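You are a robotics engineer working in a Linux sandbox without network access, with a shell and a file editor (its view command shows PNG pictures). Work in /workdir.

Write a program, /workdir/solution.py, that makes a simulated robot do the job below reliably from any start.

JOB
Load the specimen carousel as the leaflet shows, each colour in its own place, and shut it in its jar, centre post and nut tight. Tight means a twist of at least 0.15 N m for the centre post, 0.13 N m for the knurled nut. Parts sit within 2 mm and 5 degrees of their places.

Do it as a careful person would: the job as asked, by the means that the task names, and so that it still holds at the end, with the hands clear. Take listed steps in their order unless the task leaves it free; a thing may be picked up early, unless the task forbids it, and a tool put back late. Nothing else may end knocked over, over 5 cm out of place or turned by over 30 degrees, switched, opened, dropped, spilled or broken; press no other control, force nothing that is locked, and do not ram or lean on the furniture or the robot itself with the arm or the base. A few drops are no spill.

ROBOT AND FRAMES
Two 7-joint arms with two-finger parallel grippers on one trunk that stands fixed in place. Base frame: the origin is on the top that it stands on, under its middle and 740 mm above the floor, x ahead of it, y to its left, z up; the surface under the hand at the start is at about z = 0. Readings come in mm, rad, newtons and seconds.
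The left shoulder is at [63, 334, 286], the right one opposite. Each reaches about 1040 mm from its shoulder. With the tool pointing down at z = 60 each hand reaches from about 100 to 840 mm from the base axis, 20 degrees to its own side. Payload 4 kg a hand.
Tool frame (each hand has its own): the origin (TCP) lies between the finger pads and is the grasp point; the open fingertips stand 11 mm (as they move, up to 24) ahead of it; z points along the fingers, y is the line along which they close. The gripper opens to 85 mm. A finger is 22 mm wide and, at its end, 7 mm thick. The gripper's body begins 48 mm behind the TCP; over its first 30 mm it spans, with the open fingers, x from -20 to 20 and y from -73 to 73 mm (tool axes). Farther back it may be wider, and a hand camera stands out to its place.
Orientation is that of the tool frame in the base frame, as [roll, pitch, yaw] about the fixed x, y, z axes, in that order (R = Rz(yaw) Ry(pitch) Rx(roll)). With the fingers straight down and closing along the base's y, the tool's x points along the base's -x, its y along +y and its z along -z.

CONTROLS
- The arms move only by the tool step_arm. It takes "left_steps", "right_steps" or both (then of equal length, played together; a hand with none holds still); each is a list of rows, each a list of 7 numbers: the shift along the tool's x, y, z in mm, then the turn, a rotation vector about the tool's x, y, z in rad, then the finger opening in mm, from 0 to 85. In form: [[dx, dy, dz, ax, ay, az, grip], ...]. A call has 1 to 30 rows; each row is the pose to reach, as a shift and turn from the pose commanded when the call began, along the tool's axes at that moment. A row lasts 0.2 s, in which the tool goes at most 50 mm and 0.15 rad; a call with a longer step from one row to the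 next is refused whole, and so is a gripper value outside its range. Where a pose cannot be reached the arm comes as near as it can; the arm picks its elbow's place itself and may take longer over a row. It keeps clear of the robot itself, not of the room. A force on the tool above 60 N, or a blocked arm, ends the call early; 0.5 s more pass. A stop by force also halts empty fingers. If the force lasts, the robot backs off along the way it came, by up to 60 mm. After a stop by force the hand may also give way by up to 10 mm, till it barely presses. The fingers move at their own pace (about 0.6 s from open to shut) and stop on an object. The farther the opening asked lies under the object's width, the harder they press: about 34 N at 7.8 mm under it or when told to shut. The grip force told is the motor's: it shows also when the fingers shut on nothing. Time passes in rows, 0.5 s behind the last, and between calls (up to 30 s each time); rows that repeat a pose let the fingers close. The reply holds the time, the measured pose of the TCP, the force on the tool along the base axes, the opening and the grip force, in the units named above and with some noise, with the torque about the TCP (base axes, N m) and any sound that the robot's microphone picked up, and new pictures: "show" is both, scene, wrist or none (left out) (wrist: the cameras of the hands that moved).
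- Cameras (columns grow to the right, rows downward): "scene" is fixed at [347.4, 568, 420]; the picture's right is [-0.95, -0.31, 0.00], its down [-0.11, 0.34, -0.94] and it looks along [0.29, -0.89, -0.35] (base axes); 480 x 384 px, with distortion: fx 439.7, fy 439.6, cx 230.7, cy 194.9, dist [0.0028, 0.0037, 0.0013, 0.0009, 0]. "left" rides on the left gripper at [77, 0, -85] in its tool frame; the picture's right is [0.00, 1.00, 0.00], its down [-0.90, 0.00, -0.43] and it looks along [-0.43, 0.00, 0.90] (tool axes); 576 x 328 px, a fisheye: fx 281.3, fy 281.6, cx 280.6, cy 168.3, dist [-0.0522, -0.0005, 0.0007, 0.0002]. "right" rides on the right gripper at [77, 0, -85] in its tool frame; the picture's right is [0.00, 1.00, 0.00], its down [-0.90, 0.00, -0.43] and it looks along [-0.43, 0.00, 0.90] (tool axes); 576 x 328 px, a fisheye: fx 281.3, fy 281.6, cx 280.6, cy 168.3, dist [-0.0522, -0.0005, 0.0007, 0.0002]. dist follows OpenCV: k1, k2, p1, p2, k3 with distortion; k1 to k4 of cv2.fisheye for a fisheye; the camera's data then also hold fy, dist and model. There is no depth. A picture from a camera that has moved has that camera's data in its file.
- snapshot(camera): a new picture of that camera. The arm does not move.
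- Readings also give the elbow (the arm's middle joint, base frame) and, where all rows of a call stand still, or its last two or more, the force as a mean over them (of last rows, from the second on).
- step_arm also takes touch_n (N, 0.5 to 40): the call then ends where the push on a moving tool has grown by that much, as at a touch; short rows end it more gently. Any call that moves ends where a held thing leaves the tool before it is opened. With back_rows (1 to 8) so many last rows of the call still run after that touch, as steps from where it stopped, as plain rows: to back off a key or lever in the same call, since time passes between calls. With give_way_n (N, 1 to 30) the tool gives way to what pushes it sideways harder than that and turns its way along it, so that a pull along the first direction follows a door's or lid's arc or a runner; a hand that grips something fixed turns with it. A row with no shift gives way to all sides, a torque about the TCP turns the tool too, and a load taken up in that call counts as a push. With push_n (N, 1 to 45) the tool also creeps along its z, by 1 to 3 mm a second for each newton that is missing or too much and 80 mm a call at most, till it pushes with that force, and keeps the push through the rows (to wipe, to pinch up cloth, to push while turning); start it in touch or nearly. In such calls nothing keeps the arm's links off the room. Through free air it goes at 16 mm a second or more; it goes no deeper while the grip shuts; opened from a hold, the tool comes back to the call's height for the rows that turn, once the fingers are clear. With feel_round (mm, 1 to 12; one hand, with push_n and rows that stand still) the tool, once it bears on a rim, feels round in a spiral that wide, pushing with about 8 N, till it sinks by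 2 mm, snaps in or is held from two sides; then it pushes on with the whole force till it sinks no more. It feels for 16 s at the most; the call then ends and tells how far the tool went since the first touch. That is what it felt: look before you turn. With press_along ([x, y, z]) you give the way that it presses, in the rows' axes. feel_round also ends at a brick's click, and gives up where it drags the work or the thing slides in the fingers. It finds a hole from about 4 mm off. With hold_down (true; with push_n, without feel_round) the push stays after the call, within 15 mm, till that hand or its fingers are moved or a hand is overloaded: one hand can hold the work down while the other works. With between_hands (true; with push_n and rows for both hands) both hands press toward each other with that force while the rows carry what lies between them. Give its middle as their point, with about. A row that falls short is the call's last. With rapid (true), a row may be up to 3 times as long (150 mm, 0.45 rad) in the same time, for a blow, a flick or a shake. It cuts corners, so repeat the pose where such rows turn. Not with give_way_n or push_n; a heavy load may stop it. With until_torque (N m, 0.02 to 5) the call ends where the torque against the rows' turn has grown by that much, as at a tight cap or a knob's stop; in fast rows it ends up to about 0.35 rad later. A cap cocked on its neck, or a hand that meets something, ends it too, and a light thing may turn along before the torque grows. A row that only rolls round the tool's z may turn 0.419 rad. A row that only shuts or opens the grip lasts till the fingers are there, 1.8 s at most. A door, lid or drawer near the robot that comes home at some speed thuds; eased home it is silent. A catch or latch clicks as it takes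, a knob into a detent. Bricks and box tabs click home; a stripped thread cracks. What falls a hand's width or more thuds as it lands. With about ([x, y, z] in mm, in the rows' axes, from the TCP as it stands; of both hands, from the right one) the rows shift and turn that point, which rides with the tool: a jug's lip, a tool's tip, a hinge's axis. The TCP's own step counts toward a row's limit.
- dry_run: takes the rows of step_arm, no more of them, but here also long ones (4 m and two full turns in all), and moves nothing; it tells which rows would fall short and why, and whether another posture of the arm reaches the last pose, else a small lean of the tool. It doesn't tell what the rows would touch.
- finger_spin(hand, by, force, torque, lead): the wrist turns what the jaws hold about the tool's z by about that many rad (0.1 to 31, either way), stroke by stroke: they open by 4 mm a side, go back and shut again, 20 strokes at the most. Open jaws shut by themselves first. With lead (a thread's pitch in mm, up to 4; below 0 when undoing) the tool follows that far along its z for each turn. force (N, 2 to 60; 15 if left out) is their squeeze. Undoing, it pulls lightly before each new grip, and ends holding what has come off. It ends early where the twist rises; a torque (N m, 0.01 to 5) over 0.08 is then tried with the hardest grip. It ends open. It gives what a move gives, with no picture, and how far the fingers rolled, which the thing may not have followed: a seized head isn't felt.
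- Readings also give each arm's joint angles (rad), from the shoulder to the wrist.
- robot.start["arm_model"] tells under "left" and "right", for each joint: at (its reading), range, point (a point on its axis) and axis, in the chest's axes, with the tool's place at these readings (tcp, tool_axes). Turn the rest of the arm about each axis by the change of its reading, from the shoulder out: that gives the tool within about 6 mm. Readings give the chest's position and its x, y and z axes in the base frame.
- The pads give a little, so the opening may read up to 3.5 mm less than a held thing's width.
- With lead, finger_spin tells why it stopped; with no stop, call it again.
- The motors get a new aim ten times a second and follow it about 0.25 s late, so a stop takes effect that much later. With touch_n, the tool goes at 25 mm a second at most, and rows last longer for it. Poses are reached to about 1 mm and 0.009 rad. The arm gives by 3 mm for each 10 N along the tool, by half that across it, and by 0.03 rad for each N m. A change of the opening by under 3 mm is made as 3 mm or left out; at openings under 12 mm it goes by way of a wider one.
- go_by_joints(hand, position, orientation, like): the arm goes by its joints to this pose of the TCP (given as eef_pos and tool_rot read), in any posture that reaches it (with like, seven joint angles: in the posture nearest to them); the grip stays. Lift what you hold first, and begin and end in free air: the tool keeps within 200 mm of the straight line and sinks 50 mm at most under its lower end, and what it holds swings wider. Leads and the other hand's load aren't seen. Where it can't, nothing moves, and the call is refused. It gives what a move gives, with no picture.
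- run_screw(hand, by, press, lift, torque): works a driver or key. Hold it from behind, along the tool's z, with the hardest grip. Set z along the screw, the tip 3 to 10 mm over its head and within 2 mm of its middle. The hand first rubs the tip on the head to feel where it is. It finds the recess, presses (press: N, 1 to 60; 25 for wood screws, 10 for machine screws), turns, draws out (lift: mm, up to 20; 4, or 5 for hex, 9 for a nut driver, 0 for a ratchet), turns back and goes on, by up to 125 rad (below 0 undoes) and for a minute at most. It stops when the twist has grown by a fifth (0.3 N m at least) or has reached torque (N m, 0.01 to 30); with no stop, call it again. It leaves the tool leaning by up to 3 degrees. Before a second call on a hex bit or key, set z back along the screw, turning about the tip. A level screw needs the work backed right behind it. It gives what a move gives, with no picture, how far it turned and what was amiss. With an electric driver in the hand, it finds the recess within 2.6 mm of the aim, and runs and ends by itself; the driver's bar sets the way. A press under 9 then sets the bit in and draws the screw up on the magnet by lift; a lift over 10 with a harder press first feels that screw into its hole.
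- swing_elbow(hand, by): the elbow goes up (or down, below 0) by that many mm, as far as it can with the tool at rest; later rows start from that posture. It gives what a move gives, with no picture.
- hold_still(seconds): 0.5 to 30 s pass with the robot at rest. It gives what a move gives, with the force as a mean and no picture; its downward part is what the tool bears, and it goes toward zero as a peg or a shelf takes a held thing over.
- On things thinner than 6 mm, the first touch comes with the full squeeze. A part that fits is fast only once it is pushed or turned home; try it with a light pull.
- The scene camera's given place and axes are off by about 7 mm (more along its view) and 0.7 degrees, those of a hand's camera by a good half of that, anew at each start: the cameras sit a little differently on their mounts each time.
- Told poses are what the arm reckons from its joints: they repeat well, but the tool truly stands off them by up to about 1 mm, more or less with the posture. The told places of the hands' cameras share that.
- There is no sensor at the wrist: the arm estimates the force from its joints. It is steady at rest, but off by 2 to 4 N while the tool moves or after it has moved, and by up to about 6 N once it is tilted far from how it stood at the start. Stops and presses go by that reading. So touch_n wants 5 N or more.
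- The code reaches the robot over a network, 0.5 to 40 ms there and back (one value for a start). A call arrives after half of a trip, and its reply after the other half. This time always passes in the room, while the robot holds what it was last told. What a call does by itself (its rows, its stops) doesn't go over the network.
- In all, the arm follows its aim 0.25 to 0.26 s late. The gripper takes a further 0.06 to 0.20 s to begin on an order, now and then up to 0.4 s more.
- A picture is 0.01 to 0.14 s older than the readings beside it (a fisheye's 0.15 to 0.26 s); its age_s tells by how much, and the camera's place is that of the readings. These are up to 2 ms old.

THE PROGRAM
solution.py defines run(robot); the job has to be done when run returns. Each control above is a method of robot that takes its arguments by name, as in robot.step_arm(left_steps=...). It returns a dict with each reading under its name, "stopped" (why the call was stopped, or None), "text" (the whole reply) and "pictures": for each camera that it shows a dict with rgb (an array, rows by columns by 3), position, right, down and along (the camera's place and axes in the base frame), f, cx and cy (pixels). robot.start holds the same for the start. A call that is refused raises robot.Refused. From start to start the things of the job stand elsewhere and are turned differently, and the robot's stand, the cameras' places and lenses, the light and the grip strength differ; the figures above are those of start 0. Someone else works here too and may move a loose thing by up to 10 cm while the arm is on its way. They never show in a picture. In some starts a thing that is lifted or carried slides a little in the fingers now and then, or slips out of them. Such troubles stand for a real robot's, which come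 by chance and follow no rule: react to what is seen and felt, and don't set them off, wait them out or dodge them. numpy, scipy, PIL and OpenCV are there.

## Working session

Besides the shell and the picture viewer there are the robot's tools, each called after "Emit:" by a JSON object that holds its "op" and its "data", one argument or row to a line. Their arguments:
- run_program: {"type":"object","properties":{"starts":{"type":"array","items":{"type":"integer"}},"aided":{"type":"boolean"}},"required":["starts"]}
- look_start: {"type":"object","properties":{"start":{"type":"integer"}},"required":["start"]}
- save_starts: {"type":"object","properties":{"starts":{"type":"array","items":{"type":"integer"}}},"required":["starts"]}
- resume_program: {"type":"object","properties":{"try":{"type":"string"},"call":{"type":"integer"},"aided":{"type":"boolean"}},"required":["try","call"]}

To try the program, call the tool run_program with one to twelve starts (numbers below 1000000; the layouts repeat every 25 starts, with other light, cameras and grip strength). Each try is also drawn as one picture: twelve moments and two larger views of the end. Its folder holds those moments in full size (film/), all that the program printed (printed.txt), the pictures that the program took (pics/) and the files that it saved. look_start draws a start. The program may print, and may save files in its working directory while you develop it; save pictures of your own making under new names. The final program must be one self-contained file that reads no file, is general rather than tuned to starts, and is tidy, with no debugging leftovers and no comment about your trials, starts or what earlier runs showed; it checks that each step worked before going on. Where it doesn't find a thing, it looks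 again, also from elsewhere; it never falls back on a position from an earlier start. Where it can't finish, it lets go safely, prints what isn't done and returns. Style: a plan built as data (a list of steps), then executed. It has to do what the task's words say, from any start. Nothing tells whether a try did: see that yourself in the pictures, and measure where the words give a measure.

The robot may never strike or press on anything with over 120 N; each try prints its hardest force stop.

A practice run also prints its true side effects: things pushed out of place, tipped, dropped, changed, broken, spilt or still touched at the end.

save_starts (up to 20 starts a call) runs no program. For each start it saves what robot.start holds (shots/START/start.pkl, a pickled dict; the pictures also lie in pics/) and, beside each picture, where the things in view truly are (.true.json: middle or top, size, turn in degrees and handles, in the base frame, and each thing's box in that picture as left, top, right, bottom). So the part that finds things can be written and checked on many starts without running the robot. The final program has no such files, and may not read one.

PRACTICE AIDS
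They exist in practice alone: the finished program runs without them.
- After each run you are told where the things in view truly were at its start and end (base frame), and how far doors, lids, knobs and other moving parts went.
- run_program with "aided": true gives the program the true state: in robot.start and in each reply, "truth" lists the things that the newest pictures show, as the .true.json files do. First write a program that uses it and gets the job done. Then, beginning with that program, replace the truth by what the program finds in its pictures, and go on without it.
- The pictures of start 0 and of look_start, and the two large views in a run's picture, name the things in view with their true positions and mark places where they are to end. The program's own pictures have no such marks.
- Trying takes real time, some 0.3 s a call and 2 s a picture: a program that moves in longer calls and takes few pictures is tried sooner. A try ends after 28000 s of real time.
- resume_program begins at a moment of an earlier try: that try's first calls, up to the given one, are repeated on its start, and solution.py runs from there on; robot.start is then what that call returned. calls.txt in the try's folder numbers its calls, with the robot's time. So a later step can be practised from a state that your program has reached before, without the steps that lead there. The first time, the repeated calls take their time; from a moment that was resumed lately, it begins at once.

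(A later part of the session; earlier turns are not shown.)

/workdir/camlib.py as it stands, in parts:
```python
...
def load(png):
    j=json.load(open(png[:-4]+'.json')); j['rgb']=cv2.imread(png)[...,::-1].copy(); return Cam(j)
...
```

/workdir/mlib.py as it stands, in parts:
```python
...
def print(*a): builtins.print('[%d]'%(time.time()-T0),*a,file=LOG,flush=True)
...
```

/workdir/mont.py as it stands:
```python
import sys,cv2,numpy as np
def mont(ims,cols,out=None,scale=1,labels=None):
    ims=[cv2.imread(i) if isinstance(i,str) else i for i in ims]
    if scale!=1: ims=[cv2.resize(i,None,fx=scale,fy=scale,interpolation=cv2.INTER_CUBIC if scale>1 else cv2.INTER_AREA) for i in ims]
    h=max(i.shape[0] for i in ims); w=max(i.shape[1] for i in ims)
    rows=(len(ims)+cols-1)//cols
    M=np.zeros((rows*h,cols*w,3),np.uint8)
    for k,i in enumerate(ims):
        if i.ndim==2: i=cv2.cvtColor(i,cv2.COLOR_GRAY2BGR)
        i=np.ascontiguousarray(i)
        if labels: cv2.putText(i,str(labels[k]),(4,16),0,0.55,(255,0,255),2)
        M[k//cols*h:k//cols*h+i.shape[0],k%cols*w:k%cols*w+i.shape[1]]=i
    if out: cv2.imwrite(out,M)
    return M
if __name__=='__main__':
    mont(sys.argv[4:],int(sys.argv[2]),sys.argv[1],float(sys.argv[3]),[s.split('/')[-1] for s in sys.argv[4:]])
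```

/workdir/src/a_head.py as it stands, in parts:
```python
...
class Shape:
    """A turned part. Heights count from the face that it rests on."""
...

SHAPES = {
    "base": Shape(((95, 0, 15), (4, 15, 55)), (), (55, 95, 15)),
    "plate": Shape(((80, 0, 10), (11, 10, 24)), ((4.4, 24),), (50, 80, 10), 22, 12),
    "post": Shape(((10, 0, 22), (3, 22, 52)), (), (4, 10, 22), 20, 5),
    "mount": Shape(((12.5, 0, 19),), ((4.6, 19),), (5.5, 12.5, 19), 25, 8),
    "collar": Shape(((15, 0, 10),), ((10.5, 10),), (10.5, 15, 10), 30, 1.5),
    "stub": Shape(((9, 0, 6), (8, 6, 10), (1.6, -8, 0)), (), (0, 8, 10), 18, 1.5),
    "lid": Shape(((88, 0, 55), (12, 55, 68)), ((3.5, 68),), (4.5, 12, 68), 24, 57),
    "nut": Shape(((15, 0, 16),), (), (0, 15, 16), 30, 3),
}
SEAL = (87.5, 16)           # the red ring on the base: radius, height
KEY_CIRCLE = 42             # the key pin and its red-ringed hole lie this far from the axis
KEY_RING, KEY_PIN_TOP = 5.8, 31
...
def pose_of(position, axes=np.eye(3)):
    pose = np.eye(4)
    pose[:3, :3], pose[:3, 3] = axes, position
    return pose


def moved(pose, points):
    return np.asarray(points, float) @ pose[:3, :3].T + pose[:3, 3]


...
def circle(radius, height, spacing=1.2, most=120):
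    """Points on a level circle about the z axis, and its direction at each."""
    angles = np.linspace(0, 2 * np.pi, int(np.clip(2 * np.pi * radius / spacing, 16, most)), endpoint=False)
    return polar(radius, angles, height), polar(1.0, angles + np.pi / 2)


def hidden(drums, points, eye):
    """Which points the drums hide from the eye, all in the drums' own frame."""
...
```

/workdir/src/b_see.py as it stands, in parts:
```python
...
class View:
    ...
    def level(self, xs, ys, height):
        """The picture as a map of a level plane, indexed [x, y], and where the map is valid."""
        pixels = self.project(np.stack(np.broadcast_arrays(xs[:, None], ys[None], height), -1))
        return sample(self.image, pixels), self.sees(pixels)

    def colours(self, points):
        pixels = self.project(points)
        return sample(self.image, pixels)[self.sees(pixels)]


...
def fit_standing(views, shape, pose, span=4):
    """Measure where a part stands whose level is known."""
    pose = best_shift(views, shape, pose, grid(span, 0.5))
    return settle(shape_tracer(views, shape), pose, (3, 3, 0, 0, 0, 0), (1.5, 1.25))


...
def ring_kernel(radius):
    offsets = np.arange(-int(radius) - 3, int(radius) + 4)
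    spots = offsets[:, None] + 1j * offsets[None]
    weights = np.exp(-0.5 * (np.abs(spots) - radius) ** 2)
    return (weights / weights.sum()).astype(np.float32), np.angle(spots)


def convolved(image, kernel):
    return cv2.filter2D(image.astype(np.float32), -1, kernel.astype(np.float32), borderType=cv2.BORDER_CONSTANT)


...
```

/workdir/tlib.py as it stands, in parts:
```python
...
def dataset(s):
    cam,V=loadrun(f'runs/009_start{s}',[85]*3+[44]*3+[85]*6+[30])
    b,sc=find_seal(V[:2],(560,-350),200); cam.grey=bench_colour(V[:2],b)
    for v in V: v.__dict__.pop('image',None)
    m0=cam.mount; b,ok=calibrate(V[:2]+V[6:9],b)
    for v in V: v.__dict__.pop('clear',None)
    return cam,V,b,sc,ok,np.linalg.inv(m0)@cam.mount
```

View /workdir/v/m1.png

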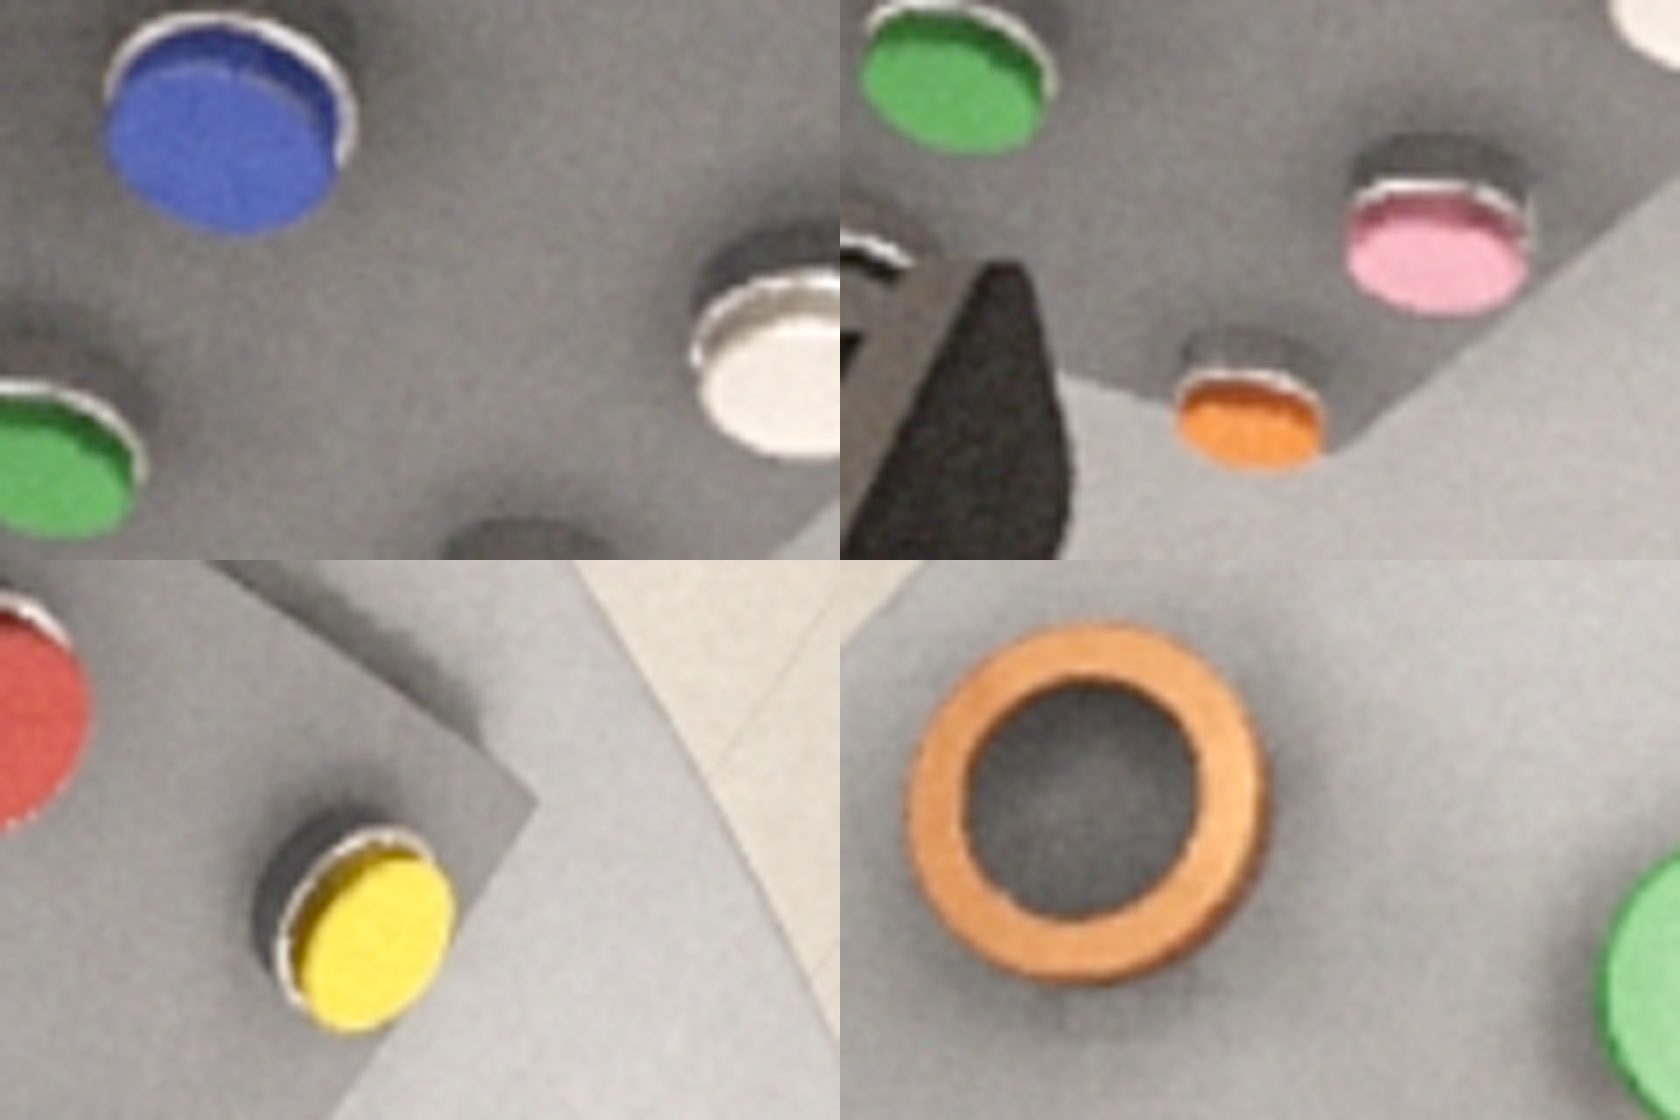

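```bash
cd /workdir; python3 - <<'EOF'
import re
s=open('src/a_head.py').read()
a=s.index('SHAPES = {'); b=s.index('SEAL =')
s=s[:a]+'''SHAPES = {
    "base": Shape(((95, 0, 15), (52, 15, 20), (4, 20, 55)), (), (55, 95, 15)),
    "rack": Shape(((34, 0, 12),), (), (0, 34, 12)),       # the piece of it round one hole
    "plate": Shape(((80, 0, 10), (11, 10, 24)), ((4.4, 24),), (50, 80, 10), 22, 12),
    "post": Shape(((10, 0, 22), (3, 22, 50)), (), (4, 10, 22), 20, 5),
    "mount": Shape(((12.5, 0, 18),), ((4.6, 19),), (5.5, 12.5, 18), 25, 8.5),
    "collar": Shape(((15, 0, 10),), ((10.4, 10),), (10.4, 15, 10), 30, 1.5),
    "stub": Shape(((9, 0, 6), (8, 6, 10), (1.6, -8, 0)), (), (0, 8, 10), 18, 1.5),
    "lid": Shape(((90, 0, 52), (14, 52, 66)), ((3.3, 66),), (4.5, 14, 66), 28, 54),
    "nut": Shape(((15.5, 0, 15),), (), (0, 15.5, 15), 31, 3),
}
'''+s[b:]
open('src/a_head.py','w').write(s)
EOF
cat > src/c_find.py <<'EOF'


# ---------------------------------------------------------------- telling the parts apart

# hue in degrees with its leeway, then the ranges of saturation and of brightness (the bench has 1)
PAINTS = {
    "yellow": (54, 12, (0.45, 1), (0.6, 9)), "orange": (25, 11, (0.45, 1), (0.6, 9)),
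    "red": (3, 11, (0.45, 1), (0.5, 9)), "pink": (345, 14, (0.15, 0.45), (0.8, 9)),
    "purple": (283, 20, (0.3, 1), (0.4, 9)), "blue": (228, 18, (0.3, 1), (0.4, 9)),
    "teal": (178, 18, (0.3, 1), (0.5, 9)), "green": (125, 22, (0.25, 1), (0.4, 9)),
    "brass": (46, 11, (0.3, 1), (0.5, 9)), "copper": (27, 13, (0.22, 1), (0.5, 9)),
    "white": (0, 999, (0, 0.13), (0.95, 9)), "black": (0, 999, (0, 0.15), (0, 0.7)),
    "bench": (0, 999, (0, 0.07), (0.6, 1.4)), "grey": (0, 999, (0, 0.1), (0, 9)),
}


def tint(colours):
    """Hue, saturation and brightness of a patch; highlights have little say in it."""
    chroma = colours @ np.exp(2j * np.pi / 3 * np.arange(3))
    brightness = colours.max(1)
    return (np.degrees(np.angle(chroma.sum())) % 360,
            np.percentile(np.abs(chroma) / (brightness + 0.1), 70), np.median(brightness))


def within(value, low, high, fade):
    return np.exp(-(max(low - value, value - high, 0) / fade) ** 2)


def paint_match(colours, paint):
    if len(colours) < 8:
        return 0
    hue, saturation, brightness = tint(colours)
    wanted, leeway, saturations, brightnesses = PAINTS[paint]
    off = abs((hue - wanted + 180) % 360 - 180)
    return (within(off, 0, leeway / 2, leeway) * within(saturation, *saturations, 0.06)
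            * within(brightness, *brightnesses, 0.15))


def colours_at(views, shape, pose, points):
    """The colours at those of the points, given in the part's frame, that the part doesn't hide."""
    found = [np.zeros((0, 3))]
    for view in views:
        shows = ~hidden(shape.drums, points, moved(np.linalg.inv(pose), view.eye[:3, 3]))
        if shows.any():
            found.append(view.colours(moved(pose, points[shows])))
    return np.concatenate(found)


def coat(views, shape, pose):
    """The colours of the part's face and of the wall below it."""
    inner, outer, height = shape.face
    depth = height - next(bottom for _, bottom, top in shape.drums if top == height)
    face = [circle(radius, height, 3)[0] for radius in np.linspace(inner + 1, outer - 1, 3)]
    wall = [circle(outer, height - share * depth, 3)[0] for share in (0.2, 0.4, 0.6)]
    return colours_at(views, shape, pose, np.concatenate(face + wall))


def ground_match(views, shape, pose):
    """How much the surface round a standing part looks like one that it may stand on."""
    around = colours_at(views, shape, pose, circle(shape.radius + 6, 0, 2)[0])
    if len(around) < 8:
        return 0
    return paint_match(np.tile(np.median(around, axis=0), (8, 1)), "bench" if pose[2, 3] < 5 else "grey")


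def circle_map(view, xs, ys, radius, height):
    """For each spot of a level plane, how much of a circle about it runs along edges, and how much is in sight."""
    image, valid = view.level(xs, ys, height)
    image = cv2.GaussianBlur(image, (0, 0), 0.8)
    slope = cv2.Sobel(image, -1, 0, 1, scale=1 / 8) + 1j * cv2.Sobel(image, -1, 1, 0, scale=1 / 8)
    lie = (slope ** 2).sum(2) / ((np.abs(slope) ** 2).sum(2) + 0.015 ** 2) * valid
    weights, angles = ring_kernel(radius)
    return (convolved(lie.real, weights * np.cos(2 * angles)) + convolved(lie.imag, weights * np.sin(2 * angles)),
            convolved(valid, weights))


def candidates(views, shape, centre, span):
    """Spots within span of centre, and on its level, at which the circles of the shape's top show."""
    reach = int(span + shape.face[1] + 4)
    xs, ys = (np.arange(-reach, reach + 1) + c for c in centre[:2])
    rings = [(shape.face[1], shape.face[2]), *shape.marks]
    maps = [circle_map(view, xs, ys, radius, centre[2] + height) for view in views for radius, height in rings]
    score = sum(m[0] for m in maps) / (sum(m[1] for m in maps) + 0.2 * len(rings))
    peaks = np.argwhere((score == maximum_filter(score, 9)) & (score > 0.2))
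    spots = [np.array([xs[i], ys[j], centre[2]]) for i, j in sorted(peaks, key=lambda ij: -score[tuple(ij)])]
    return [spot for spot in spots if np.abs(spot - centre).max() <= span][:200]


def sightings(views, shape, paint, spots):
    """The poses at these spots that suit a standing part of this shape and paint, with their merit, the best first."""
    found = []
    for spot in spots:
        pose = pose_of(spot)
        match = paint_match(coat(views, shape, pose), paint)
        if match > 0.3 and ground_match(views, shape, pose) > 0.3 and len(found) < 12:
            pose, share = fit_standing(views, shape, pose, 2)
            found.append((share * paint_match(coat(views, shape, pose), paint) * ground_match(views, shape, pose), pose))
    return sorted(found, key=lambda sighting: -sighting[0])
EOF
cat > t2.py <<'EOF'
from tlib import *
K={'plate':['white'],'post':['brass'],'mount':['black','red','green'],'collar':['copper'],'stub':'yellow black orange blue white red teal pink green purple'.split(),'lid':['white'],'nut':['black']}
for s in range(101,113):
    cam,V,b,sc,ok,d=dataset(s); vs=V[:3]+[V[11]]; t0=time.time(); line=[]
    for kind,paints in K.items():
        sh=SHAPES[kind]; C=candidates(vs,sh,np.array([640,-300,12*(kind=='stub')]),450)
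        for p in paints:
            S=sightings(vs,sh,p,C); n=3 if kind=='collar' else 1
            line.append(f"{p[:3] if len(paints)>1 else kind}:"+'/'.join('%d'%(100*q) for q,_ in S[:n+1]))
    print(s,'%.0fs'%(time.time()-t0),' '.join(line))
EOF
time python3 t2.py
```

```text
101 19s plate:85/37 post:81/33 bla:95/33 red:94/13 gre:92/19 collar:83/81/78 yel:72/50 bla:72/62 ora:70/50 blu:79/16 whi:73/60 red:76/51 tea:79/52 pin:65/37 gre:77/69 pur:68 lid:86/37 nut:76/45
102 18s plate:86/41 post:88/46 bla:87/56 red:98 gre:91 collar:96/95/95/34 yel:73/56 bla:79/61 ora:73/2 blu:93/10 whi:80/55 red:87/58 tea:83/50 pin:80/30 gre:87/53 pur:86/11 lid:92/41 nut:89/43
103 17s plate:83/34 post:88/32 bla:95/50 red:99/20 gre:87 collar:98/95/92/26 yel:75/47 bla:61/61 ora:72 blu:78 whi:81/78 red:82/56 tea:79/1 pin:71/23 gre:85/57 pur:78 lid:87/37 nut:84/37
104 17s plate:87/43 post:88/88 bla:92/61 red:97/15 gre:90 collar:93/92/83/27 yel:73/65 bla:68/62 ora:77/21 blu:73 whi:76/52 red:82/46 tea:79/24 pin:70/31 gre:80/57 pur:75 lid:84/36 nut:85/43
105 17s plate:83/37 post:88/40 bla:90/48 red:97/16 gre:94/10 collar:95/94/93/21 yel:73/48 bla:74/69 ora:75/73 blu:86/6 whi:77/68 red:79/26 tea:77/50 pin:72/34 gre:74/46 pur:75/46 lid:89/32 nut:82/47
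106 16s plate:88/50 post:90/80 bla:87/77 red:85 gre:81 collar:99/98/92/18 yel:74/55 bla:75/68 ora:76/0 blu:93 whi:82/80 red:82/9 tea:77/50 pin:74/43 gre:93/52 pur:85/31 lid:83/48 nut:86/40
107 16s plate:80/48 post:90/33 bla:90/46 red:98 gre:96/19 collar:99/95/94/33 yel:73/43 bla:77/59 ora:67 blu:80 whi:73/51 red:74/58 tea:80/30 pin:76/36 gre:78/43 pur:68/2 lid:91/42 nut:84/43
108 16s plate:92/60 post:90/44 bla:87/40 red:98 gre:91 collar:100/99/93/16 yel:87/58 bla:83/63 ora:85/81 blu:90/57 whi:79/76 red:89/55 tea:88/54 pin:76/47 gre:86/64 pur:83 lid:93/47 nut:86/36
109 15s plate:79/42 post:80/30 bla:92/63 red:96 gre:94/7 collar:90/89/87/37 yel:75/48 bla:73/54 ora:74/50 blu:84/0 whi:81/48 red:77/5 tea:83/45 pin:81/37 gre:79/41 pur:80/12 lid:84/39 nut:76/49
110 16s plate:93/52 post:79/77 bla:96/60 red:96 gre:92 collar:91/85/81/23 yel:79/58 bla:80/74 ora:78 blu:80 whi:80/76 red:85/1 tea:84 pin:76/33 gre:86/53 pur:85/46 lid:92/47 nut:81/36
111 16s plate:86/52 post:79/38 bla:96/52 red:83 gre:94 collar:99/96/93/10 yel:82/54 bla:79/72 ora:78/51 blu:81/55 whi:79/78 red:82/55 tea:80/53 pin:75/43 gre:92/57 pur:81/53 lid:87/41 nut:86/56
112 16s plate:87/54 post:93/72 bla:88/47 red:97 gre:94 collar:99/97/84/27 yel:78/66 bla:78/65 ora:76/55 blu:81/56 whi:76/73 red:85/52 tea:78/52 pin:79/46 gre:86/56 pur:78/62 lid:88/23 nut:74/56
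real	3m23.062s
user	3m20.278s
sys	0m9.793s
```

```bash
cd /workdir; cat runs/009_start101/log.txt | cut -c1-220 | head -8; cat runs/008_start0/log.txt | cut -c1-400 | head -30; cat runs/007_start0/log.txt | cut -c1-330 | tail -12; python3 -c "
import pickle,numpy as np
np.set_printoptions(precision=2,suppress=True,linewidth=200)
s=pickle.load(open('shots/0/start.pkl','rb')); print(s.keys()); m=s['arm_model']['right']; print({k:np.array(v) for k,v in m.items()}); print(s['text'][-600:])
for i in range(25):
    s=pickle.load(open(f'shots/{i}/start.pkl','rb')); print(i,s['left_eef_pos'],s['right_eef_pos'],np.round(s['right_tool_rot'],2),s['chest position'])
"
```

```text
[12] move [250 380 330] err [ 0.4  0.3 -0.4] [-0.09 -0.11  0.09] q [ 0.56 -0.36  0.53  2.02  0.18  1.44  3.06] t 3.6
[16] move [ 534.5 -444.7  400. ] err [-0.7 -0.3  0.2] [-0.11 -0.   -0.  ] q [ 0.29  0.56  1.1   1.03 -0.5   1.8  -2.53] t 4.9
[41] snap
[50] move [ 627.09 -360.    270.13] err [ 0.21 -0.7  -0.23] [ 0.08  0.12 -0.08] q [ 0.09  0.36  0.23  1.64 -0.19  0.71  0.22] t 13.0
[53] snap
[60] move [ 847.09 -400.    210.13] err [ 0.21 -0.1  -0.63] [ 0.08  0.12 -0.08] q [-0.05  0.96  0.2   0.72 -0.25  1.03  0.21] t 14.9
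[63] snap
[70] move [ 877.5  -472.61   82.65] err [0.5  0.71 0.65] [-0.1  -0.11  0.09] q [-0.1   1.12  0.21  0.85 -0.29  0.64  0.16] t 17.2
[141] jaw 32 t 35.6 p [ 568.4 -353.1   56.4] rot [-3.14  0.   -0.3 ] F [-0.1, -1.5, 0.8] T [0.17, -0.01, -0.03] w 31.7 0.0 | 
[144] move [ 568.2 -353.4  110. ] err [-0.7  0.9  0.3] [-0.09 -0.    0.11] q [-0.06  0.67 -0.02  1.57  0.01  0.9   0.04] t 36.9
[149] move [ 713.  -279.3  100. ] err [-0.1  1.1 -0.7] [-0.09  0.11  0.11] q [ 0.08  1.01  0.    0.88  0.    1.25 -0.08] t 38.6
[150] snap
[154] hold t 40.2 p [ 712.7 -278.5   99.6] rot [3.14 0.   0.  ] F [-0.8, 0.4, 0.3] T [-0.26, -0.13, 0.0] w 34.3 0.1 | 
[157] move [ 713.  -279.3   29. ] err [-0.1  0.6 -0.8] [-0.09 -0.    0.11] q [ 0.08  1.09  0.    0.94 -0.    1.11 -0.07] t 41.7
[159] snap
[159]  t 41.7 p [ 712.9 -278.7   28.2] rot [3.14 0.   0.  ] F [0.2, -0.4, 2.4] T [-0.03, 0.14, 0.08] w 34.6 0.1 | 
[163] jaw 10 t 42.6 p [ 712.7 -278.7   27.8] rot [3.14 0.   0.  ] F [0.0, -0.8, 2.3] T [0.02, 0.09, 0.06] w 19.5 31.6 | 
[165] snap
[172] move [ 713.  -279.3  100. ] err [-0.4  0.7 -0.1] [-0.09 -0.    0.11] q [ 0.08  1.01  0.    0.88 -0.    1.25 -0.07] t 43.9
[174] snap
[183] move [ 568.2 -353.4   95. ] err [-1.   1.   0.3] [ 0.02 -0.11  0.11] q [-0.06  0.69 -0.01  1.59  0.01  0.86  0.04] t 45.4
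[185] snap
[185]  t 45.4 p [ 567.2 -352.4   95.3] rot [ 3.14 -0.    0.  ] F [0.1, -0.4, 0.1] T [0.06, 0.08, -0.04] w 9.2 0.1 | stopped in row 6 (right hand): the held thing left the tool; the commanded pose is now the measured one
[196] down t 48.3 p [ 567.6 -353.2   76.9] rot [ 3.14 -0.    0.  ] F [0.6, -1.8, 2.0] T [0.0, 0.22, -0.04] w 9.6 0.8 | stopped in row 12 (right hand): the force on the tool changed by as much as was asked; the commanded pose now lies on the row's line, as far along as the tool got
[198] snap
[491] feel t 66.4 p [ 563.8 -353.4   68.1] rot [ 3.14 -0.01 -0.02] F [1.4, 0.4, 9.7] T [-0.39, 0.35, 0.07] w 10.6 0.3 | the right tool went since the first touch: [-3.2, -0.6, 0.0]
[494] snap
[695] spin t 92.5 p [ 568.9 -354.4   69. ] rot [-3.14  0.    3.1 ] F [1.2, -1.3, 0.7] T [-0.01, 0.2, 0.11] w 13.9 0.0 | fingers rolled: 6.301 strokes: 3
[697] snap
[1111] spin t 159.1 p [ 568.6 -354.4   71. ] rot [-3.14  0.   -1.34] F [0.8, 0.3, -0.2] T [-0.08, 0.31, 0.04] w 13.9 0.1 | fingers rolled: 6.877 strokes: 7 stopped: it turns too hard, or the strokes slip, at about 0.19 N m
[1113] snap
jaw 10 t 23.0 p [ 386.6 -202.2   36.2] rot [-3.14 -0.01  0.17] F [-0.2, -1.1, 0.1] T [-0.1, -0.04, 0.01] w 22.1 33.4 | right joints allow a turn about the tool's z of: [4.014, -4.538]
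move [ 386.3 -202.   100. ] err [ 0.2 -0.3  0.1] [0.07 0.13 0.03] q [ 0.31  0.43 -0.07  2.12  0.05  0.6  -0.24] t 24.6
lifted t 26.1 p [ 386.4 -202.3   99.9] rot [-3.14  0.    0.17] F [2.0, -0.2, -4.9] T [-0.12, 0.3, 0.18] w 22.1 34.1 | 
move [ 568.2 -353.4  100. ] err [-0.7 -0.3  0. ] [-0.26 -0.16 -0.12] q [-0.    0.68  0.07  1.58 -0.05  0.87 -0.21] t 28.0
move [ 568.2 -353.4  100. ] err [ 0.1  0.6 -0.5] [ 0.23  0.05 -0.12] q [-0.01  0.69  0.07  1.58 -0.06  0.88 -0.21] t 28.9
move [ 568.2 -353.4  100. ] err [ 0.2 -0.3  0. ] [ 0.23  0.05 -0.12] q [-0.01  0.69  0.07  1.58 -0.06  0.88 -0.2 ] t 29.8
move [ 568.2 -353.4  100. ] err [-0.7 -0.4  0.5] [-0.25 -0.1   0.4 ] q [-0.    0.68  0.07  1.58 -0.05  0.87 -0.2 ] t 30.7
move [ 568.2 -353.4  100. ] err [-0.2  0.7 -0.6] [ 0.23  0.05 -0.06] q [-0.01  0.69  0.07  1.58 -0.06  0.88 -0.21] t 31.6
 t 31.6 p [ 568.  -352.7   99.4] rot [-3.14  0.   -0.3 ] F [-0.4, -1.3, -6.0] T [0.02, -0.04, -0.01] w 22.1 34.5 | right joints allow a turn about the tool's z of: [3.665, -4.189]
STOP stopped in row 12 (right hand): the force on the tool changed by as much as was asked; the commanded pose now lies on the row's line, as far along as the tool got
down t 34.7 p [ 568.5 -353.9   56.1] rot [-3.14  0.   -0.3 ] F [-0.2, -2.8, -3.1] T [0.12, -0.1, 0.02] w 22.1 33.6 | right joints allow a turn about the tool's z of: [3.665, -4.189] stopped in row 12 (right hand): the force on the tool changed by as much as was asked; the commanded pose now lies on the row's line, as far along a
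real 156.15139937400818
dict_keys(['stopped', 'text', 'time', 'left_eef_pos', 'left_tool_rot', 'left_contact_force', 'left_ft_torque', 'left_width', 'left_grasp_force', 'left_joint angles', 'left_elbow', 'right_eef_pos', 'right_tool_rot', 'right_contact_force', 'right_ft_torque', 'right_width', 'right_grasp_force', 'right_joint angles', 'right_elbow', 'chest position', 'chest axes', 'pictures', 'arm_model'])
{'at': array([ 0.49,  0.44,  1.11,  1.46, -0.39,  1.48, -2.53]), 'range': array([[-3.05,  3.05],
       [-2.2 ,  2.2 ],
       [-3.05,  3.05],
       [ 0.03,  2.53],
       [-3.05,  3.05],
       [-2.04,  2.04],
       [-3.05,  3.05]]), 'point': array([[  60. , -330. , -128.3],
       [  62.5, -334.7,    0. ],
       [ 144.4, -298. ,  190.4],
       [ 226.4, -250.7,  378.4],
       [ 399.8, -364.6,  357.1],
       [ 486.4, -424.8,  347.5],
       [ 486.9, -425.2,  180.1]]), 'axis': array([[ 0.  ,  0.  ,  1.  ],
       [-0.47,  0.88,  0.  ],
       [-0.37, -0.2 , -0.91],
       [ 0.5 ,  0.78, -0.38],
       [-0.82,  0.57,  0.09],
       [ 0.57,  0.82, -0.  ],
       [-0.  ,  0.  ,  1.  ]]), 'slides': array([False, False, False, False, False, False, False]), 'tcp': array([ 487.3, -425.7,   38. ]), 'tool_axes': array([[-1.,  0., -0.],
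       [ 0.,  1., -0.],
       [ 0., -0., -1.]])}
t_force: [0.0, 0.0, 0.0]
left_ft_torque: [0.0, 0.0, 0.0]
left_width: 85.1
left_grasp_force: 0.0
left_joint angles: [0.698, 0.367, -0.115, 1.539, 0.044, 1.239, 2.32]
left_elbow: [178.2, 238.0, 679.2]
right_eef_pos: [487.4, -425.4, 323.8]
right_tool_rot: [-3.138, 0.002, -3.142]
right_contact_force: [0.0, 0.0, 0.0]
right_ft_torque: [0.0, 0.0, 0.0]
right_width: 85.1
right_grasp_force: 0.1
right_joint angles: [0.492, 0.44, 1.107, 1.461, -0.391, 1.477, -2.532]
right_elbow: [227.2, -251.2, 664.0]
chest position: [-0.1, 0.1, 285.7]
chest axes: [[1.0, 0.0004, 0.0], [-0.0004, 1.0, 0.0], [0.0, 0.0, 1.0]]
0 [375.6, 16.1, 267.4] [487.4, -425.4, 323.8] [-3.14  0.   -3.14] [-0.1, 0.1, 285.7]
1 [543.7, -3.4, 310.1] [430.3, -332.4, 312.3] [3.14 0.   3.14] [0.2, 0.2, 285.9]
2 [376.1, -22.7, 347.6] [456.4, -394.8, 255.3] [-3.14  0.   -3.14] [0.1, 0.1, 285.8]
3 [538.9, 66.8, 288.0] [469.7, -416.5, 348.7] [-3.14  0.   -3.14] [-0.1, -0.2, 285.5]
4 [541.9, 40.5, 316.5] [439.4, -446.9, 335.3] [-3.14  0.   -3.14] [-0.1, -0.0, 285.9]
5 [376.2, -11.5, 248.4] [502.0, -374.9, 249.9] [3.14 0.   3.14] [-0.1, 0.1, 285.7]
6 [542.5, -26.6, 301.6] [505.9, -468.0, 272.1] [-3.14  0.   -3.14] [-0.1, -0.1, 285.8]
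7 [536.1, 87.7, 253.6] [489.2, -435.4, 349.2] [-3.14  0.   -3.14] [-0.0, 0.0, 285.9]
8 [375.1, 23.2, 271.5] [399.1, -450.1, 294.5] [ 3.14  0.   -3.14] [0.1, -0.1, 285.8]
9 [542.9, -12.6, 290.6] [264.6, -748.2, 301.9] [-3.14  0.    3.14] [-0.1, -0.2, 285.6]
10 [539.7, 57.9, 285.6] [486.9, -477.6, 249.2] [-3.14  0.   -3.14] [0.1, -0.0, 285.8]
11 [542.4, 32.3, 285.2] [508.7, -573.1, 263.4] [3.14 0.   3.14] [-0.0, -0.0, 285.7]
12 [375.2, 19.6, 257.2] [437.9, -321.5, 245.5] [-3.14  0.   -3.14] [-0.1, -0.0, 286.0]
13 [376.1, -2.5, 264.3] [472.0, -412.3, 347.2] [-3.14  0.   -3.14] [0.0, -0.1, 285.9]
14 [539.4, 59.9, 300.2] [420.5, -344.4, 337.0] [-3.14  0.   -3.14] [0.1, 0.0, 285.7]
15 [376.5, 4.9, 261.7] [435.5, -496.4, 275.5] [-3.14  0.   -3.14] [0.1, -0.1, 285.8]
16 [540.8, 55.4, 304.6] [370.2, -273.0, 329.7] [ 3.14  0.   -3.14] [-0.1, -0.1, 285.8]
17 [542.7, 29.7, 284.6] [481.1, -365.3, 244.0] [3.14 0.   3.14] [-0.0, -0.0, 285.9]
18 [543.0, -12.7, 320.9] [362.6, -282.5, 348.8] [ 3.14 -0.   -3.14] [0.1, -0.0, 285.9]
19 [376.2, -14.2, 276.3] [468.8, -480.2, 296.6] [-3.14  0.   -3.14] [-0.1, -0.0, 285.6]
20 [376.5, -18.2, 244.7] [418.6, -345.7, 320.6] [ 3.14  0.   -3.14] [-0.1, -0.0, 285.9]
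21 [375.7, -16.2, 245.0] [436.1, -450.4, 340.7] [ 3.14  0.   -3.14] [0.0, -0.1, 285.9]
22 [375.5, 19.5, 275.2] [440.6, -437.9, 271.0] [-3.14  0.   -3.14] [-0.1, 0.1, 286.0]
23 [376.1, -16.9, 337.1] [491.5, -455.4, 260.0] [ 3.14  0.   -3.14] [0.2, 0.1, 285.8]
24 [542.5, 26.1, 301.8] [419.5, -345.9, 331.1] [ 3.14  0.   -3.14] [-0.2, -0.1, 285.8]
```

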